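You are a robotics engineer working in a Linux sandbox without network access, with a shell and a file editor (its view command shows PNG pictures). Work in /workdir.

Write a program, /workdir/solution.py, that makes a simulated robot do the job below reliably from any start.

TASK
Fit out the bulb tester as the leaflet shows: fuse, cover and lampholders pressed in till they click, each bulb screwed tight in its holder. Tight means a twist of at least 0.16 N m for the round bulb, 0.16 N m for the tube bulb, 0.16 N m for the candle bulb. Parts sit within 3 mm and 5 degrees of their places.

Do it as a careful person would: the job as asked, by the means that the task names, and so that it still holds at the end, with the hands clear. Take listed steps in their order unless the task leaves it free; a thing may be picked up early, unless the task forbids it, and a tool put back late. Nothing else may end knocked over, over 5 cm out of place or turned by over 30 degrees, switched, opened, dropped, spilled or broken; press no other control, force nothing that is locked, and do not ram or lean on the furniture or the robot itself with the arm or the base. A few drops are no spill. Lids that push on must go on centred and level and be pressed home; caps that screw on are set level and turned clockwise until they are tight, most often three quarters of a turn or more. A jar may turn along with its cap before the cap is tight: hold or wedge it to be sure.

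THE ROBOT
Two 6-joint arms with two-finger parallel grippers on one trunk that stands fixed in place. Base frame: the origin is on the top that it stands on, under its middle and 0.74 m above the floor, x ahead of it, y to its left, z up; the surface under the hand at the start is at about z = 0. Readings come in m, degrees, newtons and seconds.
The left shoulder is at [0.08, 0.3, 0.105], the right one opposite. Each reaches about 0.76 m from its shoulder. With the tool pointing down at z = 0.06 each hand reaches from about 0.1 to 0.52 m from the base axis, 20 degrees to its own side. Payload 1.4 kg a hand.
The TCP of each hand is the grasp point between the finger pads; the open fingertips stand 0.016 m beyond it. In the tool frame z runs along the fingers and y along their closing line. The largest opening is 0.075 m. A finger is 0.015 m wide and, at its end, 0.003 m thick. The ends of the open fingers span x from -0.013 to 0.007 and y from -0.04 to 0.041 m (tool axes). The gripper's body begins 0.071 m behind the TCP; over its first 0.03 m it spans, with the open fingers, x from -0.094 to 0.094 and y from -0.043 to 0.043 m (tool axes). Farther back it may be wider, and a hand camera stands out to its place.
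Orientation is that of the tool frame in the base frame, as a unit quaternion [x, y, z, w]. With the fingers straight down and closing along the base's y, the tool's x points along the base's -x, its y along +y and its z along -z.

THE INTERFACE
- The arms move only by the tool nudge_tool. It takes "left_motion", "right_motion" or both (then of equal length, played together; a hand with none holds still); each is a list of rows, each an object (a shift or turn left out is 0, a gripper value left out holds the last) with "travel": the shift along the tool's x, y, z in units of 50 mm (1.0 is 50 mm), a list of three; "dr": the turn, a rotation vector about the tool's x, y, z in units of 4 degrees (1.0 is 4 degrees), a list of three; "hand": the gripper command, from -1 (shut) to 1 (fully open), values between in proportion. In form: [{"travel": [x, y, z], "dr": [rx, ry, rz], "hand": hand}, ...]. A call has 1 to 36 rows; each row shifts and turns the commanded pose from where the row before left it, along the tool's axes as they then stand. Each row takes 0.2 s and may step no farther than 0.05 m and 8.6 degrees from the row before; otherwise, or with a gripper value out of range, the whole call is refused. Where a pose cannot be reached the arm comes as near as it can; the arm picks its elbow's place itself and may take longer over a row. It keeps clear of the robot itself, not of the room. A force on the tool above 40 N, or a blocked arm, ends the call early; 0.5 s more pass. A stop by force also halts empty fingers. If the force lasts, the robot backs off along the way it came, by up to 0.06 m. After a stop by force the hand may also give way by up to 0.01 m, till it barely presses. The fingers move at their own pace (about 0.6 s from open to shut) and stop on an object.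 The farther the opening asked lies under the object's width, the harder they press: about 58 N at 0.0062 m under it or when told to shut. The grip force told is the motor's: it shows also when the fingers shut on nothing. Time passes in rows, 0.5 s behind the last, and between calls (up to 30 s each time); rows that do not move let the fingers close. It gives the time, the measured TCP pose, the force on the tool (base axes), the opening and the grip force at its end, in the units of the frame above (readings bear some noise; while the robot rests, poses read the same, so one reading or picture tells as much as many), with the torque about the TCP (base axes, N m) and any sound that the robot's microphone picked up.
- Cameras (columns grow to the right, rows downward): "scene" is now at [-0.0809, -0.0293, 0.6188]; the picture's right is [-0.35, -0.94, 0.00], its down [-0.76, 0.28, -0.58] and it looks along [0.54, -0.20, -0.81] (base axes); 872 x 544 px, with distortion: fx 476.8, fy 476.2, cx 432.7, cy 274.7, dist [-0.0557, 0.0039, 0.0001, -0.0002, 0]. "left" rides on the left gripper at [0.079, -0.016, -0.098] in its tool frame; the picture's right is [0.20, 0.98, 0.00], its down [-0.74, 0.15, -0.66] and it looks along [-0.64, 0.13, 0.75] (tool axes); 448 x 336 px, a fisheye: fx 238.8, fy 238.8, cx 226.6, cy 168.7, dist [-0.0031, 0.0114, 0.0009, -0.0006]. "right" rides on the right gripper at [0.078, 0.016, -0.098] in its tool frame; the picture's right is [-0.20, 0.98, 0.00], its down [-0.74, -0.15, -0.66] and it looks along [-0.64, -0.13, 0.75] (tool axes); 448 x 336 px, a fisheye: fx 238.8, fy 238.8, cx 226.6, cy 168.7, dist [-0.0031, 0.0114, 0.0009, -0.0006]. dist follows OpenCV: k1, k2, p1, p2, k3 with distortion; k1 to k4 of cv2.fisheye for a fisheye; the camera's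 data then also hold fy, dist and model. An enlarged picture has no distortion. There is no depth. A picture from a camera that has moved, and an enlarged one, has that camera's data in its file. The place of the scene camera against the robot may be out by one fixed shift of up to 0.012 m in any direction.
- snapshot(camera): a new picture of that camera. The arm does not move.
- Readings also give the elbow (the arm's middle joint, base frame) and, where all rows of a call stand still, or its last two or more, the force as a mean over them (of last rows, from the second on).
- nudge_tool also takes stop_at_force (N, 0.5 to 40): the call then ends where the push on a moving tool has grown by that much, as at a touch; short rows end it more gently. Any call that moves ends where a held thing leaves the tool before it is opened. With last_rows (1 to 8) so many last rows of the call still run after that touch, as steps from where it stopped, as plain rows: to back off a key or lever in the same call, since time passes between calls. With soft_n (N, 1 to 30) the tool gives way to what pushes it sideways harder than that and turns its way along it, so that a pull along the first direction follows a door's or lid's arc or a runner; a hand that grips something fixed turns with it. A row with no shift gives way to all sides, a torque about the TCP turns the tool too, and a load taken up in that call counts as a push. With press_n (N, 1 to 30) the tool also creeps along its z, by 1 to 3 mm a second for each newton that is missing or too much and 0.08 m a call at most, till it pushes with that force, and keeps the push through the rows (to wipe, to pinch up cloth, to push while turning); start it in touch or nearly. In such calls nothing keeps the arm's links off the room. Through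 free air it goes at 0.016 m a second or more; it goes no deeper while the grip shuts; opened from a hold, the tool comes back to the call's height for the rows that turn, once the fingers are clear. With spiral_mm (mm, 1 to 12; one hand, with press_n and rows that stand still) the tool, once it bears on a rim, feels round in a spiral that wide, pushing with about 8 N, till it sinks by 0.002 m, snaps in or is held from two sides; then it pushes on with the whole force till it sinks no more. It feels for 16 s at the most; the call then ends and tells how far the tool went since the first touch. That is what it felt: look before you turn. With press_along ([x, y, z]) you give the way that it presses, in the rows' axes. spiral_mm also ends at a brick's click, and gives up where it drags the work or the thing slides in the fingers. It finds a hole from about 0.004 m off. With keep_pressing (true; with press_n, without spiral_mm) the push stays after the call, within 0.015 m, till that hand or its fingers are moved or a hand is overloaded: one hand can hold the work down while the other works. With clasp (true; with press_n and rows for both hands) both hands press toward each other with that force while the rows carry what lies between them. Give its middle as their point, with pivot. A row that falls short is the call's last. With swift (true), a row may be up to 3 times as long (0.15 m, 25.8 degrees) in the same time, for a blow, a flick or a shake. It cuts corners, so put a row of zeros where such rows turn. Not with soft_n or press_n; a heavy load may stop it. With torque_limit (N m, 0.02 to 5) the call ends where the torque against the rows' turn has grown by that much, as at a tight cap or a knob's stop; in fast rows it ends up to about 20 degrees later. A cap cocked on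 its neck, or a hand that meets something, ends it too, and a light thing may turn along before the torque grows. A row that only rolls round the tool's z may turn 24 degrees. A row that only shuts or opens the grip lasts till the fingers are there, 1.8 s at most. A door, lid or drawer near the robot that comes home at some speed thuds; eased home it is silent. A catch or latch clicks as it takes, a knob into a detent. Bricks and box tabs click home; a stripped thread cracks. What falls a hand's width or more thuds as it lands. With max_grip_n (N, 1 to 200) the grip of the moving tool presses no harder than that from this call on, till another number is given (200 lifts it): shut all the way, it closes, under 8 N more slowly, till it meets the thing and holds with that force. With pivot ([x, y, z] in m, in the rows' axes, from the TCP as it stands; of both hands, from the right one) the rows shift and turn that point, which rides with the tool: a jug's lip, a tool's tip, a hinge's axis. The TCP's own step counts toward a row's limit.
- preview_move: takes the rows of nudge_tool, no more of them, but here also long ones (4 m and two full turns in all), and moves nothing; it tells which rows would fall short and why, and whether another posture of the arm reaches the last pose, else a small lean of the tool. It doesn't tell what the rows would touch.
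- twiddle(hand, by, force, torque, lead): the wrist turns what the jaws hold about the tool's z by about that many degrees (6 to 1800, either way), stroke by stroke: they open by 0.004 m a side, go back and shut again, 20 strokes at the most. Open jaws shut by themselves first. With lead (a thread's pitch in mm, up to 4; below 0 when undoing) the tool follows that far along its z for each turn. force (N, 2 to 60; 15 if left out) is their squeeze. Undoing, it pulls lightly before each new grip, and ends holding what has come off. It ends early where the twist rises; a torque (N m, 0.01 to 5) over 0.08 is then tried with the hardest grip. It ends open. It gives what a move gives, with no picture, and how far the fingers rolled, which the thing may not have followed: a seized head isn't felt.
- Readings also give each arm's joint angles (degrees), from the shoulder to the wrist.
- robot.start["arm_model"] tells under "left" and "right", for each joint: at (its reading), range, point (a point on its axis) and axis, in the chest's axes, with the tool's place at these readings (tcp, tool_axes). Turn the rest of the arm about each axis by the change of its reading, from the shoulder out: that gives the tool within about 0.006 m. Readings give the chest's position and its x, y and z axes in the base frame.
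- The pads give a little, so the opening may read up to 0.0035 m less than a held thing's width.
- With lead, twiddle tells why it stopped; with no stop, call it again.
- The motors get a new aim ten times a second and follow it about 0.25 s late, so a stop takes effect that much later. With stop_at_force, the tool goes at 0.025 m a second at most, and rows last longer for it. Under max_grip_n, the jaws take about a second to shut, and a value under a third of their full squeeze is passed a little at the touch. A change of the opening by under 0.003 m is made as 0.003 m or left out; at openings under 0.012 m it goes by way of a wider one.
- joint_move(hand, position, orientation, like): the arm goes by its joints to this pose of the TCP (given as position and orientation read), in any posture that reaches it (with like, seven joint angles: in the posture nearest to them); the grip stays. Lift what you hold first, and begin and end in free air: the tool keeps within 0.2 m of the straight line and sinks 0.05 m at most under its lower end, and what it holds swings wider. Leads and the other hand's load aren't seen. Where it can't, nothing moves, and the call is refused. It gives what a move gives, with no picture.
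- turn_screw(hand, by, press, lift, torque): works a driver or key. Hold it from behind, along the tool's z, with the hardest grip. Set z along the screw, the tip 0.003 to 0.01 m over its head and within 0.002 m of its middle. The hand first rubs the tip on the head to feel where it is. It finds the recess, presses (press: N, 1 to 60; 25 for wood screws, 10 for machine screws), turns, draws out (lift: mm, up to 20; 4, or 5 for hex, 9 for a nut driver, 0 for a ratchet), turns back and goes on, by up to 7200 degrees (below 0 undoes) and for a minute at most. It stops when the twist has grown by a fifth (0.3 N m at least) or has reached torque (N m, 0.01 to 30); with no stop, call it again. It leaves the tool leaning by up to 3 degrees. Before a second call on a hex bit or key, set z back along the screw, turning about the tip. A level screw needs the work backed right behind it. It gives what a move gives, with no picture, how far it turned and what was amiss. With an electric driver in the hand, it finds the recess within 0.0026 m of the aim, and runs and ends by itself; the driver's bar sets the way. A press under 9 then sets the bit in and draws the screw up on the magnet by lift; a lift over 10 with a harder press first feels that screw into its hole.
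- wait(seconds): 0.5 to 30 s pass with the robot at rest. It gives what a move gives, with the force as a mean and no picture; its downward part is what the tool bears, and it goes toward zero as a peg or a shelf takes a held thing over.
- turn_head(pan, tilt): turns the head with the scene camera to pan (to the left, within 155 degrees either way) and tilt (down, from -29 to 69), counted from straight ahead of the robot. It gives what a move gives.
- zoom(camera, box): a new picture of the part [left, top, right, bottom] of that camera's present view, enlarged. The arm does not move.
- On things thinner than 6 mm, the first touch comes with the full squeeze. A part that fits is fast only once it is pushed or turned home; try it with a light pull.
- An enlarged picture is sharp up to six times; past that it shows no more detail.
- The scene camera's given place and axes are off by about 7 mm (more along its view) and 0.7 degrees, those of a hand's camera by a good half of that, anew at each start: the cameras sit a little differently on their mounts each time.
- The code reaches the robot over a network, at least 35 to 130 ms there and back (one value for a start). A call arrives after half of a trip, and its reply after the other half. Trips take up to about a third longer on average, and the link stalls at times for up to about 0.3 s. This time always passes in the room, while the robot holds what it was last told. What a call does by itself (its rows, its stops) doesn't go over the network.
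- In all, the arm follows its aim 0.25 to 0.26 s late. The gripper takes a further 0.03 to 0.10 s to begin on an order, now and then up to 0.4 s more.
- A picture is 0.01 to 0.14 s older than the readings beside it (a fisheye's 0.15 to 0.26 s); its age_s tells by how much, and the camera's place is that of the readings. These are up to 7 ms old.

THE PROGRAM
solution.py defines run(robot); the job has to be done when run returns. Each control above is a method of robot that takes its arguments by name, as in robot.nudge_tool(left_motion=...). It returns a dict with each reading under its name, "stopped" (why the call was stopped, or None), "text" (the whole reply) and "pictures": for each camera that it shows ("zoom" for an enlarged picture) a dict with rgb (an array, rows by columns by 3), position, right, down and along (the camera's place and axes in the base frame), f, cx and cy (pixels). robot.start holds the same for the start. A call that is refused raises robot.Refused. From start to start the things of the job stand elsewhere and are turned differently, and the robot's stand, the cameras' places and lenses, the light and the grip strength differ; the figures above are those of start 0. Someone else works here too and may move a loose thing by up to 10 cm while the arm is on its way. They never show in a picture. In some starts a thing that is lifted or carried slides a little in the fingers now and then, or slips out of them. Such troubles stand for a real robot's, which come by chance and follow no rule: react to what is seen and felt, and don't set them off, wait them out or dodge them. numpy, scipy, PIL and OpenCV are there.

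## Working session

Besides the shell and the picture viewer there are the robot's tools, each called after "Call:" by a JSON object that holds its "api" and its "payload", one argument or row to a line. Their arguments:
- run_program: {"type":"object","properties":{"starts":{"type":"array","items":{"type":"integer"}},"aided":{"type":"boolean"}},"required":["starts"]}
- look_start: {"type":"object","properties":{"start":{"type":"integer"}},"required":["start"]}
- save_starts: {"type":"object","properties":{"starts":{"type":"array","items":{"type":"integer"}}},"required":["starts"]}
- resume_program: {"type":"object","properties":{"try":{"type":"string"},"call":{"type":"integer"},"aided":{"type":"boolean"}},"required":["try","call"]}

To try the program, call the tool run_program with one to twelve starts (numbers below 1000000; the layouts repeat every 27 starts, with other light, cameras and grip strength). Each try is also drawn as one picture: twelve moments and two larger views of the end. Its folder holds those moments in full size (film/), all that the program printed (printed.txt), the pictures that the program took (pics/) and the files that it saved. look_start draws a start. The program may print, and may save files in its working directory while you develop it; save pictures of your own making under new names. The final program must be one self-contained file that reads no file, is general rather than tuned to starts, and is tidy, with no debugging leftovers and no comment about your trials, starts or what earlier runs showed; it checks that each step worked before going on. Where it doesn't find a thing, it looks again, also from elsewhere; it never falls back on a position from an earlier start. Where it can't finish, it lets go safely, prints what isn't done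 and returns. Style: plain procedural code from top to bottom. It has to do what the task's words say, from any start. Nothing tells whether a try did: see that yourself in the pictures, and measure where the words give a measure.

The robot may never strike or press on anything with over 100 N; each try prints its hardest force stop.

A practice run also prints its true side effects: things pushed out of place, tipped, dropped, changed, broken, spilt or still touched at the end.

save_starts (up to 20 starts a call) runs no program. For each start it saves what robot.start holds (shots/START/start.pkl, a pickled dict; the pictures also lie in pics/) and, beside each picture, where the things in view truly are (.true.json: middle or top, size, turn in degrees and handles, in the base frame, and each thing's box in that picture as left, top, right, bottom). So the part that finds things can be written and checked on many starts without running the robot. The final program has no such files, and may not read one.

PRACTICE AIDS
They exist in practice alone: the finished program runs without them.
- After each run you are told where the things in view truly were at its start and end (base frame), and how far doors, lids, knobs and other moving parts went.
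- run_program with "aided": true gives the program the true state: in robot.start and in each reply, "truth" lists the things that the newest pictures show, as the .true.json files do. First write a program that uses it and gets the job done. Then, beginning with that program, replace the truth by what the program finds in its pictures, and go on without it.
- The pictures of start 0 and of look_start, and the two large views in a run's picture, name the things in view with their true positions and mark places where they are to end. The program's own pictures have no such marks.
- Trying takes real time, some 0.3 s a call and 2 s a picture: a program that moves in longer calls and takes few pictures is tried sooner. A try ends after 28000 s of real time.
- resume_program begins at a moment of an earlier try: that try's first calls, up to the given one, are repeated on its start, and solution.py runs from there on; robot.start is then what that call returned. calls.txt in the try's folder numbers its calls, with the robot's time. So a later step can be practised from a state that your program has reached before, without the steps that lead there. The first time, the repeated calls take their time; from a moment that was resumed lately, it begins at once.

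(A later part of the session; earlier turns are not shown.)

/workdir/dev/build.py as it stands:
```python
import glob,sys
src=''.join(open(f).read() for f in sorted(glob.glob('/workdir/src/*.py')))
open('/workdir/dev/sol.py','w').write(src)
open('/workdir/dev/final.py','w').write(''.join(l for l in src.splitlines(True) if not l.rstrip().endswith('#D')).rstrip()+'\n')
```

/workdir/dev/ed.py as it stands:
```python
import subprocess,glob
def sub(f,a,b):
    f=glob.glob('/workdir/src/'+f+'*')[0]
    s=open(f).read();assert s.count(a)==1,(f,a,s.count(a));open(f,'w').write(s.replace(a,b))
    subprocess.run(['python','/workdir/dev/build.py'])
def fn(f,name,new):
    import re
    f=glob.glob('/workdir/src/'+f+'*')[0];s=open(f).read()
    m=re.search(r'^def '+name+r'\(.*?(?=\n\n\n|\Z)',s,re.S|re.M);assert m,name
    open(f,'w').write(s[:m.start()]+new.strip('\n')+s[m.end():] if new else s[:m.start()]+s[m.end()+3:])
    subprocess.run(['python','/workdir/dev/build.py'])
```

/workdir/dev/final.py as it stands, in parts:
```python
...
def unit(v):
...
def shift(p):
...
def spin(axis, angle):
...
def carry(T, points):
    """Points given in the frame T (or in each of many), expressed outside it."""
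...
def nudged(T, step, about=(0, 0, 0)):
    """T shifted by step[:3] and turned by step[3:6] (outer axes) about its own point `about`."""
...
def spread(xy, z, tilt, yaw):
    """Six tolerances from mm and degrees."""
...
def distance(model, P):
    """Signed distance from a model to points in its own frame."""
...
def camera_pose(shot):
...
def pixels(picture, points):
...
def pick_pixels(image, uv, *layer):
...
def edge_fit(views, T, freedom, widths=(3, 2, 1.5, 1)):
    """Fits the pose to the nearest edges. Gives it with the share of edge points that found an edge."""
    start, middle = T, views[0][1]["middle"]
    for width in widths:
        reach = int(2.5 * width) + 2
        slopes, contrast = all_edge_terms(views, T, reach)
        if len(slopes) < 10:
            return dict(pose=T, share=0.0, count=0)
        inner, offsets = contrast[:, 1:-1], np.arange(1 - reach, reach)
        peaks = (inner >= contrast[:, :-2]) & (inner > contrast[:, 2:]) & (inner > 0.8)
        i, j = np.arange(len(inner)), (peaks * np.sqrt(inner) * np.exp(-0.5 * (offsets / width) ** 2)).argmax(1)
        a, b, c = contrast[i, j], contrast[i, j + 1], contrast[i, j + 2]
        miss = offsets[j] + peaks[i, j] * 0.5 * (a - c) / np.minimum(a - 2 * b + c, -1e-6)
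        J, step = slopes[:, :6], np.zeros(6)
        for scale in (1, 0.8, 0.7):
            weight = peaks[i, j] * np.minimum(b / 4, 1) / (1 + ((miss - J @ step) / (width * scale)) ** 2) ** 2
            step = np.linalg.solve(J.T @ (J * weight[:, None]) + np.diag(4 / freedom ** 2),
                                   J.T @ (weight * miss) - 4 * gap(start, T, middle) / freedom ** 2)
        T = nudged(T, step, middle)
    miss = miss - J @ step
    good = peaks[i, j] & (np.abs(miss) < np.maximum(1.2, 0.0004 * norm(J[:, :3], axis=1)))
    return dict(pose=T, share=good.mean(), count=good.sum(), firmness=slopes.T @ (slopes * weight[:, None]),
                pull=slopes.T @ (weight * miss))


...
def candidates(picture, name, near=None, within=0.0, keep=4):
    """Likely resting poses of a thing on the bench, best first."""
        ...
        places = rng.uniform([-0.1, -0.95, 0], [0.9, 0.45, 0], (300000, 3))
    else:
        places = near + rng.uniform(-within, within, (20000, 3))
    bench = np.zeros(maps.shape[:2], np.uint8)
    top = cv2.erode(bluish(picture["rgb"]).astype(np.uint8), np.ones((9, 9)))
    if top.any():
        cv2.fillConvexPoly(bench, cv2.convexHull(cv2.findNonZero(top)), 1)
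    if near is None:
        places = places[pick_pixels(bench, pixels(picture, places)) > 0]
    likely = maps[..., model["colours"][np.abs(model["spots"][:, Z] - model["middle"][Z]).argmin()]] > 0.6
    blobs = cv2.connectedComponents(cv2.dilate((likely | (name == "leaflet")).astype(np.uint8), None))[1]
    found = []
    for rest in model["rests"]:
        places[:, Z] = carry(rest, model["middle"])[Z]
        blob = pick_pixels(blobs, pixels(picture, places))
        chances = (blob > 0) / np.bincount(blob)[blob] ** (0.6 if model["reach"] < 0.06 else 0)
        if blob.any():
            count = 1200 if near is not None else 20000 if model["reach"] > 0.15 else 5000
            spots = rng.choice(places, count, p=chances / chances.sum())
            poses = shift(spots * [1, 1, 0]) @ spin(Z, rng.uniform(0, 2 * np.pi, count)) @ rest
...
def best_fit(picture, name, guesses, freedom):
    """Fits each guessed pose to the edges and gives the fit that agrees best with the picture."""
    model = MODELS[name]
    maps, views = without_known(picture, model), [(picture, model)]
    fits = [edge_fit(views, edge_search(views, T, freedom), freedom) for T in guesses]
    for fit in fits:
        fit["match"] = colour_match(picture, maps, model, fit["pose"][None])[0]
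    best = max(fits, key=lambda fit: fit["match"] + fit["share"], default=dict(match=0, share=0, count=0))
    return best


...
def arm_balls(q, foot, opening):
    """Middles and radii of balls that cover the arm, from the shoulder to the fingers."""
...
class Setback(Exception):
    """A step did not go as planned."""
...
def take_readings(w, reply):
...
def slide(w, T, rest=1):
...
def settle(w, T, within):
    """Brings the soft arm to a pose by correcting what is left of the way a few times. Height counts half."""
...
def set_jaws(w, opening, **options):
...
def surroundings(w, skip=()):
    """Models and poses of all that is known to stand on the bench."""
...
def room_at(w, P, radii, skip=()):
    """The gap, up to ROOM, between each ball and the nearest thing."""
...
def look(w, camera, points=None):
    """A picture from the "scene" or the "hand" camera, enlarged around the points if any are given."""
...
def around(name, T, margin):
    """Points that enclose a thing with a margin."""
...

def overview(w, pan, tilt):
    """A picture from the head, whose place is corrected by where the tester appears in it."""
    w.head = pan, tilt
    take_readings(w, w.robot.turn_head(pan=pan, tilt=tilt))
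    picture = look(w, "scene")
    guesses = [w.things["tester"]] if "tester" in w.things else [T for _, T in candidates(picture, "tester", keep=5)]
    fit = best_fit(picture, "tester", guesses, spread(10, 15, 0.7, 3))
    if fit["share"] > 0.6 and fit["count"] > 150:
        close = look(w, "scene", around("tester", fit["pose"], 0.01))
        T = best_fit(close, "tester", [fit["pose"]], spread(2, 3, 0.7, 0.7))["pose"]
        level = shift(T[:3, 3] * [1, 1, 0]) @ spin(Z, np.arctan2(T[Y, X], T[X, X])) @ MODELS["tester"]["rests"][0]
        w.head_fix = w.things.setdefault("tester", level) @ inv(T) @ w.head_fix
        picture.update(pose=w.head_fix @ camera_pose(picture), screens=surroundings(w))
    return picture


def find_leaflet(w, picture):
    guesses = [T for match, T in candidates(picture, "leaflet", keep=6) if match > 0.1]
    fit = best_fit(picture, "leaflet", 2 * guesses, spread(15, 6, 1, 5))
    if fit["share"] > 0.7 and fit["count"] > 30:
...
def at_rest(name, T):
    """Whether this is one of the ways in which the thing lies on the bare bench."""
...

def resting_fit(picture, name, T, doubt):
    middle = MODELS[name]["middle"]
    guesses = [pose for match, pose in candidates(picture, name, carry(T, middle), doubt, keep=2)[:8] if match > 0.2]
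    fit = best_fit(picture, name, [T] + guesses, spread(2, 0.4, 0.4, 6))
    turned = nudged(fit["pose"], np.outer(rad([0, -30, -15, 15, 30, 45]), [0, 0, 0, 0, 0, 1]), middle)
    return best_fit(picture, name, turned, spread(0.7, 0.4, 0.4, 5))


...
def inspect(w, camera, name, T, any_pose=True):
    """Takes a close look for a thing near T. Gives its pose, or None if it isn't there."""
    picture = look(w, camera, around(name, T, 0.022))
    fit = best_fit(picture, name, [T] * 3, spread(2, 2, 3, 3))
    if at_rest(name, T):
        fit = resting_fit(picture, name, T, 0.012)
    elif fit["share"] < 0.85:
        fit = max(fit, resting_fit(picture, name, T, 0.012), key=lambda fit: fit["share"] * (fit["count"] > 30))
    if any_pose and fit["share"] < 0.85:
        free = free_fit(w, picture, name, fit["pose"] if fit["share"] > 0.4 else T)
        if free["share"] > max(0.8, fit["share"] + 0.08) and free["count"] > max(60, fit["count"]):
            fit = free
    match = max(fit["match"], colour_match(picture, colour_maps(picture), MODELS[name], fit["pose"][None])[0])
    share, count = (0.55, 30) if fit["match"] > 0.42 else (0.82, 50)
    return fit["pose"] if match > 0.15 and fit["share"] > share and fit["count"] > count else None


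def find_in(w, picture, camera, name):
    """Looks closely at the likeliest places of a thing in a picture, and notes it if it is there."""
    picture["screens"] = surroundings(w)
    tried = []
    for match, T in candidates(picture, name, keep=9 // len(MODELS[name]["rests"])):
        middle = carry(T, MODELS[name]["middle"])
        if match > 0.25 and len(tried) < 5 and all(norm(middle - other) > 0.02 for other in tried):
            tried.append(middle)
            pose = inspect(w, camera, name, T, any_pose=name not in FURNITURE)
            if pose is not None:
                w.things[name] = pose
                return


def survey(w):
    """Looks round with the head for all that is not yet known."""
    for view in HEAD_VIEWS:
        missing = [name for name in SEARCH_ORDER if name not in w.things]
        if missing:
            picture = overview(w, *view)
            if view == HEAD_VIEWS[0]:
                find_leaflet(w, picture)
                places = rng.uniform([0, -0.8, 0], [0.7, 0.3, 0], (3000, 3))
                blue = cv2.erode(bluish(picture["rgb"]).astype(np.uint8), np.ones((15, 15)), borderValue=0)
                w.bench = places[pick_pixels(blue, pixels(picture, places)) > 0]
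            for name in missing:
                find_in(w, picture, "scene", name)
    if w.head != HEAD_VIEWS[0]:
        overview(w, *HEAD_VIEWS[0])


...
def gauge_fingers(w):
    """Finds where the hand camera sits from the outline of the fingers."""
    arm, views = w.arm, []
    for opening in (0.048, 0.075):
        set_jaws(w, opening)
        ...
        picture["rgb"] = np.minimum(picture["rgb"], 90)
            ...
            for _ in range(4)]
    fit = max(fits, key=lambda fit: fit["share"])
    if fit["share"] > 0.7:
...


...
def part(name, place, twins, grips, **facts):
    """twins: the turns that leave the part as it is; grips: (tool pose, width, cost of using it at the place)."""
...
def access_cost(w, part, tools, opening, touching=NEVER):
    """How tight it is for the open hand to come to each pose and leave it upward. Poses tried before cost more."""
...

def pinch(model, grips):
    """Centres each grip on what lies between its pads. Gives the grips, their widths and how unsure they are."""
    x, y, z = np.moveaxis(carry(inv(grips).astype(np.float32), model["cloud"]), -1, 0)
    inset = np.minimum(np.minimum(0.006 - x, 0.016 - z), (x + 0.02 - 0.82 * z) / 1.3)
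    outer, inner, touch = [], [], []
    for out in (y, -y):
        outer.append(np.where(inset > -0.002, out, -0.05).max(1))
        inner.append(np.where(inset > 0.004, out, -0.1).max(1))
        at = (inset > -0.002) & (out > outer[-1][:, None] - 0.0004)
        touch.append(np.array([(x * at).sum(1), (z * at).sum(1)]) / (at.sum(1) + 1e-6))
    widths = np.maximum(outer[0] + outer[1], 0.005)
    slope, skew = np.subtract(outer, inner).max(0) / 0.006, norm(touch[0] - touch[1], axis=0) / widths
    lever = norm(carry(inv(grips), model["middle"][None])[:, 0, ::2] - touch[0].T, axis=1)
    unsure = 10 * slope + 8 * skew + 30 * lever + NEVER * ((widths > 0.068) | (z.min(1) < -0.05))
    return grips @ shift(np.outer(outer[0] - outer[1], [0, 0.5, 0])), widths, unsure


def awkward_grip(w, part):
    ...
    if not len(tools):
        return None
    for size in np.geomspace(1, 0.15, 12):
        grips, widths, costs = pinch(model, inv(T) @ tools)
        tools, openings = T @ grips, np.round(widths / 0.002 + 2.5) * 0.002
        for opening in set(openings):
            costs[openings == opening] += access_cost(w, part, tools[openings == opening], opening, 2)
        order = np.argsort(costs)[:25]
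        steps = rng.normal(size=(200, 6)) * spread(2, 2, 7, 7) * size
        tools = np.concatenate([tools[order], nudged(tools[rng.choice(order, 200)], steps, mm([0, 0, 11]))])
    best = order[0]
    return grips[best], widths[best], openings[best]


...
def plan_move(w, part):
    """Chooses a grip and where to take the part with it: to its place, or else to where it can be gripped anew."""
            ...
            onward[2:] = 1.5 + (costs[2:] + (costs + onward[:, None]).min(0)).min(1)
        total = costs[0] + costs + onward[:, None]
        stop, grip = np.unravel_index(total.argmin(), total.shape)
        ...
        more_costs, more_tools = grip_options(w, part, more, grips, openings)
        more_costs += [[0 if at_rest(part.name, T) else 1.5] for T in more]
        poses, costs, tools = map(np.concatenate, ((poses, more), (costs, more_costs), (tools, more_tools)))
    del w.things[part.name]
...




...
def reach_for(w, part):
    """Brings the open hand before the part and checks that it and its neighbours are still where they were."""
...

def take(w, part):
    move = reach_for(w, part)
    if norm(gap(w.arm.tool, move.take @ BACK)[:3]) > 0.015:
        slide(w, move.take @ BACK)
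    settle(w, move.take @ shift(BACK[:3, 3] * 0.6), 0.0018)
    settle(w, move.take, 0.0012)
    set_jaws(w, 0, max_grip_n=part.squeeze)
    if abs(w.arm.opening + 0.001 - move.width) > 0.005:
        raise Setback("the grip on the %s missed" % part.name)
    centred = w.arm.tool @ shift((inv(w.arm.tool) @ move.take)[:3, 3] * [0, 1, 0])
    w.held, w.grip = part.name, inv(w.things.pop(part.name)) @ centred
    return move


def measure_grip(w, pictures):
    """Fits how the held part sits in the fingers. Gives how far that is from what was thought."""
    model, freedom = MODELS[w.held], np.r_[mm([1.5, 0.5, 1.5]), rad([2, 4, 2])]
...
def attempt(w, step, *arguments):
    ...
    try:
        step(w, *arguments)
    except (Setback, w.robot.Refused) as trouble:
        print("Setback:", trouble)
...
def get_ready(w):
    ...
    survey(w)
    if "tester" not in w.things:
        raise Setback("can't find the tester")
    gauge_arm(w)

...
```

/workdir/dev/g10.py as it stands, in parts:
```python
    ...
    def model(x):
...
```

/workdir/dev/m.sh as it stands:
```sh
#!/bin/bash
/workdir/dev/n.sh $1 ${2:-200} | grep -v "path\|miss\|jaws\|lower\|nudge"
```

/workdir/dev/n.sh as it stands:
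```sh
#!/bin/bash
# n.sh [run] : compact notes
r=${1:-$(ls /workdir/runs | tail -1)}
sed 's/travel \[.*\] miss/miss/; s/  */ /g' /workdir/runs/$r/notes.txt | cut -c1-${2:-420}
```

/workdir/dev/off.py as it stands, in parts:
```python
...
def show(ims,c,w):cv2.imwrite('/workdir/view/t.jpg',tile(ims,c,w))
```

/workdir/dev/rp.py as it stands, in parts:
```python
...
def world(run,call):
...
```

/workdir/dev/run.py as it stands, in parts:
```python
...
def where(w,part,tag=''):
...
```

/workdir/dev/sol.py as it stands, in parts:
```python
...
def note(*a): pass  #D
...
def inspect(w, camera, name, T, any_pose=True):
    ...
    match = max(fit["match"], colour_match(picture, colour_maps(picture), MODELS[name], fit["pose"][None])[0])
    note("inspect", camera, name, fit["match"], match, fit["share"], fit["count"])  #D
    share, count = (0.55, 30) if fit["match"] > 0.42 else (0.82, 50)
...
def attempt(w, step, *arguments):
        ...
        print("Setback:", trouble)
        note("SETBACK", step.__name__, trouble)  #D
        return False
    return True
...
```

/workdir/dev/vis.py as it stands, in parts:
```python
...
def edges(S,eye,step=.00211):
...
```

```bash
cd /workdir/dev && cat > a.py <<'EOF'
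from rp import *
for run,cs in (('029_start14',(80,81,84)),('029_start12',(84,85,87,88)),('029_start7',(82,83,86))):
    for c in cs:
        w=world(run,c);T=w.things['cartridge fuse'];r=w.reply
        print(run,c,'open',w.arm.opening,'tip z',carry(w.arm.tool,mm([[6,0,16],[-7,0,16],[-30,0,-12]]))[:,2]*1000,'fuse ends in tool',(carry(inv(w.arm.tool)@T,mm([[0,0,-18.8],[0,0,18.8]]))*1000).round(1).tolist(),r['right_force'])
    P,R=arm_balls(w.arm.q,w.arm.foot,w.arm.opening)
    print({n:((distance(MODELS[n],carry(inv(T),P))-R).min()*1000).round() for n,T in w.things.items() if 'fuse' in n or 'block' in n}, (P[:,2]-R).min())
EOF
OMP_NUM_THREADS=1 python a.py; r=../runs/029_start9/fit; python tile.py 3 530 $r/002_001* $r/003_002* $r/009_006* $(ls ../runs/029_start14/fit/079* | tail -1) $(ls ../runs/029_start12/fit/081* | tail -1) $(ls ../runs/029_start7/fit/079* | tail -1)
```

```text
029_start14 80 open 0.042 tip z [30.87 34.57 67.95] fuse ends in tool [[4.2, 18.0, 43.9], [4.6, -19.6, 43.4]] [-0.1, 0.5, -0.4]
029_start14 81 open 0.042 tip z [10.01 13.7  47.08] fuse ends in tool [[3.8, 17.3, 22.4], [4.3, -20.3, 21.5]] [-1.2, 0.6, 3.6]
029_start14 84 open 0.042 tip z [ 9.89 13.69 47.19] fuse ends in tool [[7.0, 17.1, 21.4], [7.2, -20.5, 20.4]] [-0.8, 0.3, 5.8]
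{'fuse cover': np.float64(121.0), 'bulb block': np.float64(39.0), 'fuse cradle': np.float64(13.0), 'cartridge fuse': np.float64(1.0)} 0.010157480921316128
029_start12 84 open 0.042 tip z [20.71 29.47 65.65] fuse ends in tool [[3.6, 16.9, 40.2], [4.6, -20.6, 38.5]] [-0.8, -1.1, 0.6]
029_start12 85 open 0.042 tip z [ 8.46 17.34 53.48] fuse ends in tool [[9.4, 17.9, 18.5], [10.0, -19.7, 16.8]] [-1.9, 0.5, 0.8]
029_start12 87 open 0.042 tip z [ 8.03 16.99 53.11] fuse ends in tool [[10.0, 16.8, 17.3], [10.9, -20.7, 15.3]] [-0.8, 0.4, 3.3]
029_start12 88 open 0.042 tip z [ 5.34 14.02 50.21] fuse ends in tool [[3.2, 18.0, 19.7], [4.2, -19.5, 18.1]] [-2.8, -2.1, 3.2]
{'fuse cover': np.float64(60.0), 'bulb block': np.float64(25.0), 'fuse cradle': np.float64(8.0), 'cartridge fuse': np.float64(1.0)} 0.0059705504778138786
029_start7 82 open 0.042 tip z [21.94 28.8  64.72] fuse ends in tool [[4.0, 20.4, 37.0], [3.7, -17.2, 37.3]] [0.5, -0.5, -0.4]
029_start7 83 open 0.042 tip z [ 9.12 16.1  52.07] fuse ends in tool [[7.1, 21.4, 19.8], [7.1, -16.2, 20.3]] [-7.5, -0.6, -0.8]
029_start7 86 open 0.042 tip z [ 9.91 16.97 52.97] fuse ends in tool [[11.7, 22.1, 17.7], [11.6, -15.5, 18.4]] [-0.7, 0.4, 3.2]
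{'fuse cover': np.float64(163.0), 'bulb block': np.float64(26.0), 'fuse cradle': np.float64(24.0), 'cartridge fuse': np.float64(2.0)} 0.01077613363464832
```

View /workdir/view/t.jpg

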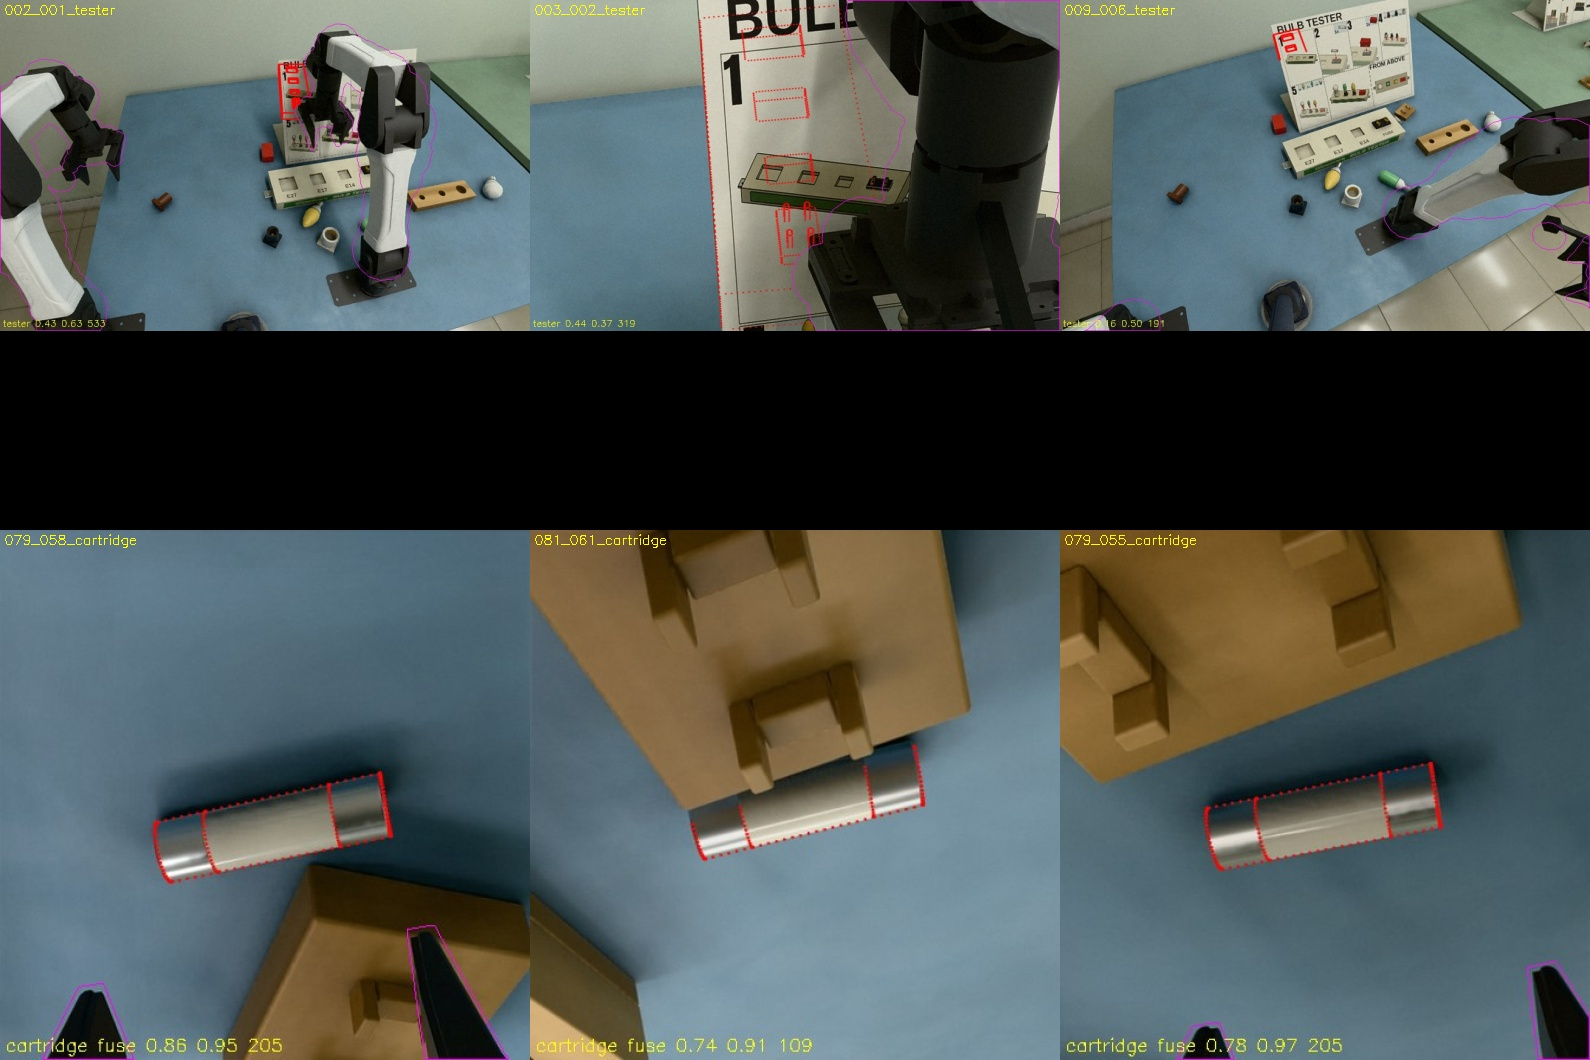

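```bash
cd /workdir/dev && python - <<'EOF'
from ed import *
fn('e','overview','''
def overview(w, pan, tilt):
    """A picture from the head, whose place is corrected by where the tester appears in it."""
    w.head = pan, tilt
    take_readings(w, w.robot.turn_head(pan=pan, tilt=tilt))
    picture = look(w, "scene")
    guesses = [w.things["tester"]] if "tester" in w.things else [T for _, T in candidates(picture, "tester", keep=8)]
    fit = best_fit(picture, "tester", 2 * guesses, spread(10, 15, 0.7, 3))
    if fit["share"] > 0.6 and fit["count"] > 150:
        close = look(w, "scene", around("tester", fit["pose"], 0.01))
        fit = best_fit(close, "tester", [fit["pose"]], spread(2, 3, 0.7, 0.7))
    note("overview", pan, fit["share"], fit["count"])  #D
    if fit["share"] > 0.72 and fit["count"] > 150:
        T = fit["pose"]
        level = shift(T[:3, 3] * [1, 1, 0]) @ spin(Z, np.arctan2(T[Y, X], T[X, X])) @ MODELS["tester"]["rests"][0]
        w.head_fix = w.things.setdefault("tester", level) @ inv(T) @ w.head_fix
        picture.update(pose=w.head_fix @ camera_pose(picture), screens=surroundings(w))
    return picture
''')
sub('e','''            picture = overview(w, *view)
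''','''            picture = overview(w, *view)
            if "tester" not in w.things:
                raise Setback("can't find the tester")
''')
sub('h','''    if "tester" not in w.things:
        raise Setback("can't find the tester")
''','')
sub('h','except (Setback, w.robot.Refused) as trouble:','except Exception as trouble:')
sub('h','''        note("SETBACK", step.__name__, trouble)  #D
''','''        import traceback; note("SETBACK", step.__name__, trouble if isinstance(trouble, Setback) else "CRASH " + traceback.format_exc())  #D
''')
fn('f','pinch','''
def pinch(model, grips):
    """Centres each grip on what lies between its pads. Gives the grips, their widths and how unsure they are."""
    x, y, z = np.moveaxis(carry(inv(grips).astype(np.float32), model["cloud"]), -1, 0)
    inset, sides = np.minimum(np.minimum(0.006 - x, 0.016 - z), (x + 0.02 - 0.82 * z) / 1.3), np.array([y, -y])
    outer, inner, deep = (np.where(inset > depth, sides, -0.05 - 9 * depth).max(2) for depth in (-0.002, 0.004, 0.007))
    touched = (inset > -0.002) & (sides > outer[..., None] - 0.0004)
    touch = np.stack([(x * touched).sum(2), (z * touched).sum(2)], -1) / (touched.sum(2)[..., None] + 1e-6)
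    widths = np.maximum(outer.sum(0), 0.005)
    slope, shallow = (outer - inner).max(0) / 0.006, np.minimum((outer - deep).max(0) / 0.003, 1)
    skew = norm(touch[0] - touch[1], axis=1) / widths
    lever = norm(carry(inv(grips), model["middle"][None])[:, 0, ::2] - touch[0], axis=1)
    unsure = 10 * slope + shallow + 8 * skew + 30 * lever + NEVER * ((widths > 0.064) | (z.min(1) < -0.05))
    return grips @ shift(np.outer(outer[0] - outer[1], [0, 0.5, 0])), widths, unsure
''')
sub('f','''        tools, openings = T @ grips, np.round(widths / 0.002 + 2.5) * 0.002
        for opening in set(openings):
            costs[openings == opening] += access_cost(w, part, tools[openings == opening], opening, 2)
        order = np.argsort(costs)[:25]
        steps = rng.normal(size=(200, 6)) * spread(2, 2, 7, 7) * size
        tools = np.concatenate([tools[order], nudged(tools[rng.choice(order, 200)], steps, mm([0, 0, 11]))])
''','''        tools, openings = T @ grips, np.round((widths + spare) / 0.002) * 0.002
        costs += 8 * np.exp((widths - openings) / 0.003)
        for opening in set(openings):
            costs[openings == opening] += access_cost(w, part, tools[openings == opening], opening, 2)
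        order = np.argsort(costs)[:25]
        parents, steps = rng.choice(order, 200), rng.normal(size=(200, 6)) * spread(2, 2, 7, 7) * size
        tools = np.concatenate([tools[order], nudged(tools[parents], steps, mm([0, 0, 11]))])
        spare = np.clip(np.r_[spare[order], rng.normal(spare[parents], 0.0015)], 0.004, 0.012)
''')
sub('f','''        return None
    for size''','''        return None
    spare = np.full(len(tools), 0.008)
    for size''')
sub('f','''        more_costs += [[0 if at_rest(part.name, T) else 1.5] for T in more]
''','')
sub('f','''        total = costs[0]''','''        onward[2:][[not at_rest(part.name, T) for T in poses[2:]]] = 4
        total = costs[0]''')
fn('g','take','''
def take(w, part):
    move = reach_for(w, part)
    if norm(gap(w.arm.tool, move.take @ BACK)[:3]) > 0.015:
        slide(w, move.take @ BACK)
    for short, within in ((0.024, 0.0018), (0.011, 0.0012), (0, 0.0012)):
        settle(w, move.take @ shift(-short * UP), within)
    if norm(gap(w.arm.tool, move.take)[:3]) > 0.0035:
        raise Setback("the fingers do not get round the " + part.name)
    set_jaws(w, 0, max_grip_n=part.squeeze)
    if abs(w.arm.opening + 0.001 - move.width) > 0.005:
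        raise Setback("the grip on the %s missed" % part.name)
    centred = w.arm.tool @ shift((inv(w.arm.tool) @ move.take)[:3, 3] * [0, 1, 0])
    w.held, w.grip = part.name, inv(w.things.pop(part.name)) @ centred
    return move
''')
EOF
cat > a.py <<'EOF'
from rp import *
for run,c in (('029_start22',77),('029_start12',76),('029_start14',74),('029_start7',76),('029_start19',77)):
  for k in range(2):
    w=world(run,c);t=time.time()
    try: m=plan_move(w,PARTS[0]);print('   ',run,m.opening-m.width,carry(m.take,mm([[6,0,16],[-7,0,16]]))[:,2]*1000,time.time()-t)
    except Setback as e: print(e)
EOF
OMP_NUM_THREADS=1 python a.py
```

```text
Traceback (most recent call last):
  File "/workdir/dev/a.py", line 5, in <module>
    try: m=plan_move(w,PARTS[0]);print('   ',run,m.opening-m.width,carry(m.take,mm([[6,0,16],[-7,0,16]]))[:,2]*1000,time.time()-t)
           ~~~~~~~~~^^^^^^^^^^^^
  File "/workdir/dev/sol.py", line 1381, in plan_move
    poses = np.array([w.things[part.name], goal_pose(w, part)])
                      ~~~~~~~~^^^^^^^^^^^
KeyError: 'cartridge fuse'
```

```bash
cd /workdir/dev && cat > a.py <<'EOF'
from rp import *
for run in ('029_start22','029_start12','029_start14','029_start7','029_start19'):
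  c=sorted(int(f.split('_')[-1][:-4]) for f in glob.glob(f'/workdir/runs/{run}/state_*.pkl'))[1]
  for k in range(2):
    w=world(run,c);t=time.time()
    try: m=plan_move(w,PARTS[0]);print('   ',run,round(m.opening-m.width,4),carry(m.take,mm([[6,0,16],[-7,0,16]]))[:,2]*1000,round(time.time()-t))
    except Setback as e: print(e)
EOF
OMP_NUM_THREADS=1 python a.py
```

```text
awkward cartridge fuse 12.8 [2.04] 38.9 at [-3.45 -4.    0.22] y up 0.123
no way to grip the cartridge fuse
awkward cartridge fuse 12.8 [2.02] 38.8 at [-3.33 -4.15  0.21] y up 0.125
no way to grip the cartridge fuse
awkward cartridge fuse 4.26 [1.45] 37.9 at [-5.59  1.37  0.08] y up 0.0318
plan cartridge fuse stop 50 cost 7.06 2.53 0.348 tilts [41.63 27.02] [-1. -1.]
    029_start12 0.0101 [ 2.56 11.18] 1
awkward cartridge fuse 4.18 [1.5] 38 at [-6.13 -1.39  0.1 ] y up 0.0331
plan cartridge fuse stop 8 cost 6.76 2.39 0.121 tilts [42.07 12.54] [-1. -1.]
    029_start12 0.01 [ 3.1 11.8] 1
awkward cartridge fuse 1.42 [0.3] 37.8 at [-2.64 -1.34 -0.01] y up -0.00309
plan cartridge fuse stop 30 cost 4.98 0.986 0.456 tilts [13.64  1.3 ] [-1.  1.]
    029_start14 0.0122 [1.21 4.28] 1
awkward cartridge fuse 1.41 [0.15] 37.7 at [-2.52  0.07  0.02] y up 0.000304
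plan cartridge fuse stop 24 cost 5.04 0.998 0.407 tilts [14.09  0.92] [-1.  1.]
    029_start14 0.0103 [1.06 4.22] 2
awkward cartridge fuse 1.68 [1.2] 37.6 at [-6.34  2.54 -0.02] y up 0.000558
plan cartridge fuse stop 8 cost 4.38 0.358 0.118 tilts [29.51 29.51] [-1. -1.]
    029_start7 0.0124 [ 4.12 10.53] 1
awkward cartridge fuse 1.73 [1.23] 37.7 at [-6.12  0.25 -0.05] y up -0.00405
plan cartridge fuse stop 12 cost 4.41 0.368 0.197 tilts [31. 16.] [-1. -1.]
    029_start7 0.0123 [ 3.83 10.52] 1
awkward cartridge fuse 6.49 [3.03] 10.1 at [-4.81 -0.97  0.12] y up -0.2
plan cartridge fuse stop 24 cost 8.45 3.31 1.24 tilts [47.86 46.84] [-1. -1.]
    029_start19 0.0119 [ 2.02 11.3 ] 2
awkward cartridge fuse 6.28 [2.93] 10.1 at [-4.31 -0.75  6.19] y up -0.172
plan cartridge fuse stop 39 cost 7.7 2.77 0.999 tilts [45.66 44.95] [-1. -1.]
    029_start19 0.0079 [ 1.5  10.52] 2
```

```bash
cd /workdir/dev && ./m.sh 029_start22 200 | grep "FREE\|cartr" | head -24; python - <<'EOF'
from rp import *
import re
f=sorted(glob.glob('/workdir/runs/029_start22/fit/*cartr*'));c=f[0].split('/')[-1][:3];f=[x for x in f if x.split('/')[-1][:3]==c];print(len(f))
show([cv2.imread(x)[150:400,300:600] for x in f],5,300)
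EOF
```

```text
[18 20s r170] inspect scene cartridge fuse 0.00692 0.00692 1 48
[19 20s r175] inspect scene cartridge fuse 0.21 0.21 0.948 55
[75 112s r290] awkward cartridge fuse 16.2 [1.26] 38.3 at [-0.13 -6.78 -0.02] y up 0.0888
[75 112s r290] SETBACK fit_part no way to grip the cartridge fuse
[79 122s r312] FREE FIT 0.381 82 1 66 [ 510.59 -296.7 17.16] 0.73
[79 122s r312] inspect scene cartridge fuse 0.09 0.15 0.381 82
[83 129s r329] inspect scene cartridge fuse 0.0122 0.0122 1 50
[84 129s r332] inspect scene cartridge fuse -0.00229 -0.00229 0.94 47
[85 129s r341] FREE FIT 0.828 48 0.27 58 [ 449.74 -462.52 41.84] -0.864
[85 129s r341] inspect scene cartridge fuse 0.23 0.23 0.828 48
[86 129s r345] inspect scene cartridge fuse 0.00531 0.00531 0.96 48
[87 129s r349] inspect scene cartridge fuse 0.00251 0.00251 0.941 48
[91 142s r358] inspect scene cartridge fuse -0.00478 -0.00478 0.958 46
[92 142s r364] FREE FIT 0.841 53 0.247 53 [ 514.54 -528. 31.2 ] 0.106
[92 142s r364] inspect scene cartridge fuse 0.31 0.31 0.841 53
[95 149s r374] awkward cartridge fuse 9.42 [0.33] 38.9 at [-2.47 -3.74 0.24] y up 0.152
[95 149s r374] SETBACK fit_part no way to grip the cartridge fuse
[99 155s r388] FREE FIT 0.386 83 1 66 [ 518.01 -289.41 17.13] 0.729
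[99 155s r388] inspect scene cartridge fuse 0.09 0.162 0.386 83
[103 162s r403] inspect scene cartridge fuse -0.0199 -0.0199 1 48
[104 162s r405] inspect scene cartridge fuse 0.00537 0.00537 0.98 50
[105 162s r409] inspect scene cartridge fuse 0.184 0.184 0.914 53
[105 162s r409] awkward cartridge fuse 99 [0.] 38.9 at [ 0.23 -2.28 0.46] y up -0.128
[105 162s r409] SETBACK fit_part no way to grip the cartridge fuse
3
```

View /workdir/view/t.jpg

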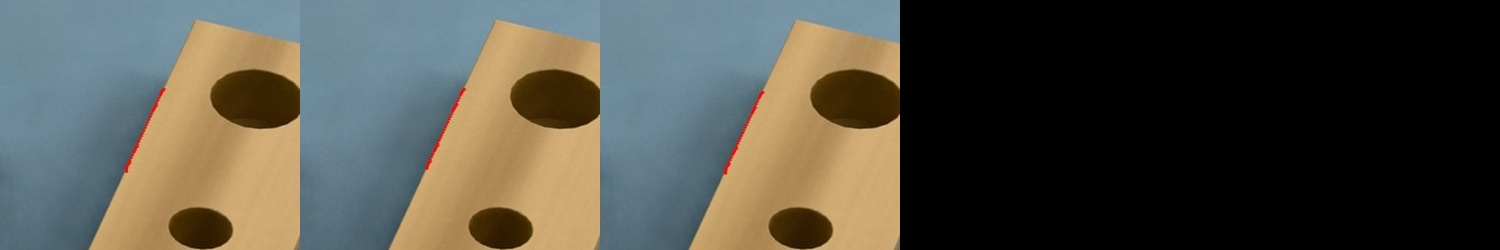

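```bash
cd /workdir/dev && python - <<'EOF'
from ed import *
sub('b','return dict(pose=T, share=0.0, count=0)','return dict(pose=T, share=0.0, count=0, crosswise=0)')
sub('b','''    """Fits the pose to the nearest edges. Gives it with the share of edge points that found an edge."""''','''    """Fits the pose to the nearest edges.

    Gives it with the share and the count of edge points that found an edge, and how many run crosswise to the rest.
    """''')
sub('b','''                pull=slopes.T @ (weight * miss))''','''                pull=slopes.T @ (weight * miss), crosswise=np.linalg.eigvalsh(across.T @ across)[0])''')
sub('b','''    return dict(pose=T, share=good.mean()''','''    across = unit(slopes[good, 7:])
    return dict(pose=T, share=good.mean()''')
sub('b','''    best = max(fits, key=lambda fit: fit["match"] + fit["share"], default''','''        fit["share"] *= min(fit["crosswise"] / 5, 1)
    best = max(fits, key=lambda fit: fit["match"] + fit["share"], default''')
sub('e','''def resting_fit(''','''def overlaps(w, name, T):
    """Whether the thing in this pose would reach into another."""
    return room_at(w, carry(T, MODELS[name]["skin"]), 0, [name, "leaflet"] + w.done).min() < -0.006


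def resting_fit(''')
sub('e','''        if match > 0.25 and len(tried) < 5 and all(norm(middle - other) > 0.02 for other in tried):
''','''        fresh = all(norm(middle - other) > 0.02 for other in tried)
        if match > 0.2 and fresh and len(tried) < 5 and not overlaps(w, name, T):
''')
sub('e','''    return fit["pose"] if match > 0.15 and fit["share"] > share and fit["count"] > count else None''','''    there = match > 0.15 and fit["share"] > share and fit["count"] > count and not overlaps(w, name, fit["pose"])
    return fit["pose"] if there else None''')
sub('e','match, fit["share"], fit["count"])  #D','match, fit["share"], fit["count"], fit["crosswise"], overlaps(w, name, fit["pose"]))  #D')
sub('e','key=lambda fit: fit["share"] * (fit["count"] > 30))','key=lambda fit: fit["share"])')
sub('b','''        places = places[pick_pixels(bench, pixels(picture, places)) > 0]
''','''        places = places[pick_pixels(bench, pixels(picture, places)) > 0]
        for other, T in picture["screens"]:
            places = places[(distance(other, carry(inv(T), places + 0.008 * UP)) > -0.002) | (other is model)]
''')
EOF
cat > a.py <<'EOF'
from rp import *
n='cartridge fuse'
for run in ('029_start22','028_start22','026_start22'):
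  c=sorted(int(f.split('_')[-1][:-4]) for f in glob.glob(f'/workdir/runs/{run}/state_*.pkl'))[1]
  w=world(run,c);w.things.pop(n,None);L=w.robot.log
  k=[i for i,l in enumerate(L[:c]) if l[0]=='turn_head' and l[1]['pan']==-25][0];take_readings(w,L[k][2]);w.robot.call=k+1
  p=look(w,'scene')
  for r in range(2):
    t=time.time();print([(round(float(m),2),(carry(T,MODELS[n]['middle'])[:2]*1000).astype(int).tolist()) for m,T in candidates(p,n,keep=9) if not overlaps(w,n,T)][:10:2],round(time.time()-t,1))
EOF
OMP_NUM_THREADS=1 python a.py; cat ../runs/029*/notes.txt | grep "inspect" | awk '{print $5,$6,$7,$8,$9,$10,$11}' | awk '$4<=0.42 && $6>0.82 && $7>50' | sort | head -30
```

```text
[(0.77, [590, -508]), (0.75, [594, -436]), (0.74, [533, -539]), (0.72, [559, -477]), (0.71, [600, -519])] 1.7
[(0.78, [601, -520]), (0.75, [572, -490]), (0.73, [535, -542]), (0.72, [601, -520]), (0.71, [489, -493])] 1.4
[(0.74, [592, -510]), (0.73, [586, -505]), (0.73, [544, -550]), (0.72, [443, -447]), (0.71, [586, -505])] 1.6
[(0.73, [536, -543]), (0.72, [489, -493]), (0.72, [558, -476]), (0.7, [442, -447]), (0.69, [540, -456])] 1.4
[(0.79, [594, -439]), (0.75, [594, -437]), (0.74, [533, -540]), (0.73, [543, -549]), (0.73, [535, -542])] 1.2
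[(0.78, [594, -435]), (0.76, [585, -503]), (0.74, [588, -507]), (0.73, [603, -522]), (0.72, [585, -504])] 1.0
hand brown lampholder 0.09 0.503 0.915 194
hand brown lampholder 0.09 0.543 0.933 182
hand brown lampholder 0.09 0.698 0.903 177
hand brown lampholder 0.09 0.701 0.957 201
hand brown lampholder 0.09 0.767 0.938 183
hand brown lampholder 0.09 0.768 0.934 184
hand brown lampholder 0.09 0.891 0.927 215
hand brown lampholder 0.0954 0.732 0.924 195
hand round bulb 0.274 0.738 0.995 191
scene brown lampholder 0.09 0.786 0.944 201
scene cartridge fuse 0.00263 0.00263 1 55
scene cartridge fuse 0.008 0.008 0.935 58
scene cartridge fuse 0.184 0.184 0.914 53
scene cartridge fuse 0.187 0.187 0.914 53
scene cartridge fuse 0.191 0.191 0.897 52
scene cartridge fuse 0.21 0.21 0.948 55
scene cartridge fuse 0.212 0.212 0.931 54
scene cartridge fuse 0.213 0.213 0.903 56
scene cartridge fuse 0.218 0.218 0.879 51
scene cartridge fuse 0.31 0.31 0.841 53
scene round bulb 0.409 0.691 0.972 174
```

```bash
cd /workdir; ls; ls dev; wc -l src/*.py dev/final.py 2>/dev/null || (ls dev/src; wc -l dev/src/*.py)
```

```text
dev
pics
runs
shots
solution.py
src
start0
view
__pycache__
a.py
body.pkl
build.py
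colstats.pkl
dq.npy
ed.py
exp.py
f1.py
f2.py
final.py
fitted.pkl
full.py
g1.py
g10.py
g2.pkl
g2.py
g3.pkl
g3.py
g4.py
g5.py
g6.py
g7.py
g8.py
g9.py
kin.py
m.sh
n.sh
off.py
p1.py
p1_brow.pkl
p1_cand.pkl
p1_cart.pkl
p1_roun.pkl
p1_tube.pkl
pv.py
rec.py
rp.py
run.py
sc10.npy
sheet.py
sol.py
t1.py
t10.py
t11.py
t2.py
t3.py
t4.py
t5.py
t6.py
t7.py
t8.py
t9.py
tg.npy
tg2.npy
tile.py
vis.py
worlds.pkl
   291 src/a_geometry.py
   263 src/b_vision.py
   133 src/c_arm.py
   220 src/d_motion.py
   334 src/e_looking.py
   181 src/f_grips.py
   337 src/g_handling.py
    94 src/h_main.py
  1811 dev/final.py
  3664 total
```

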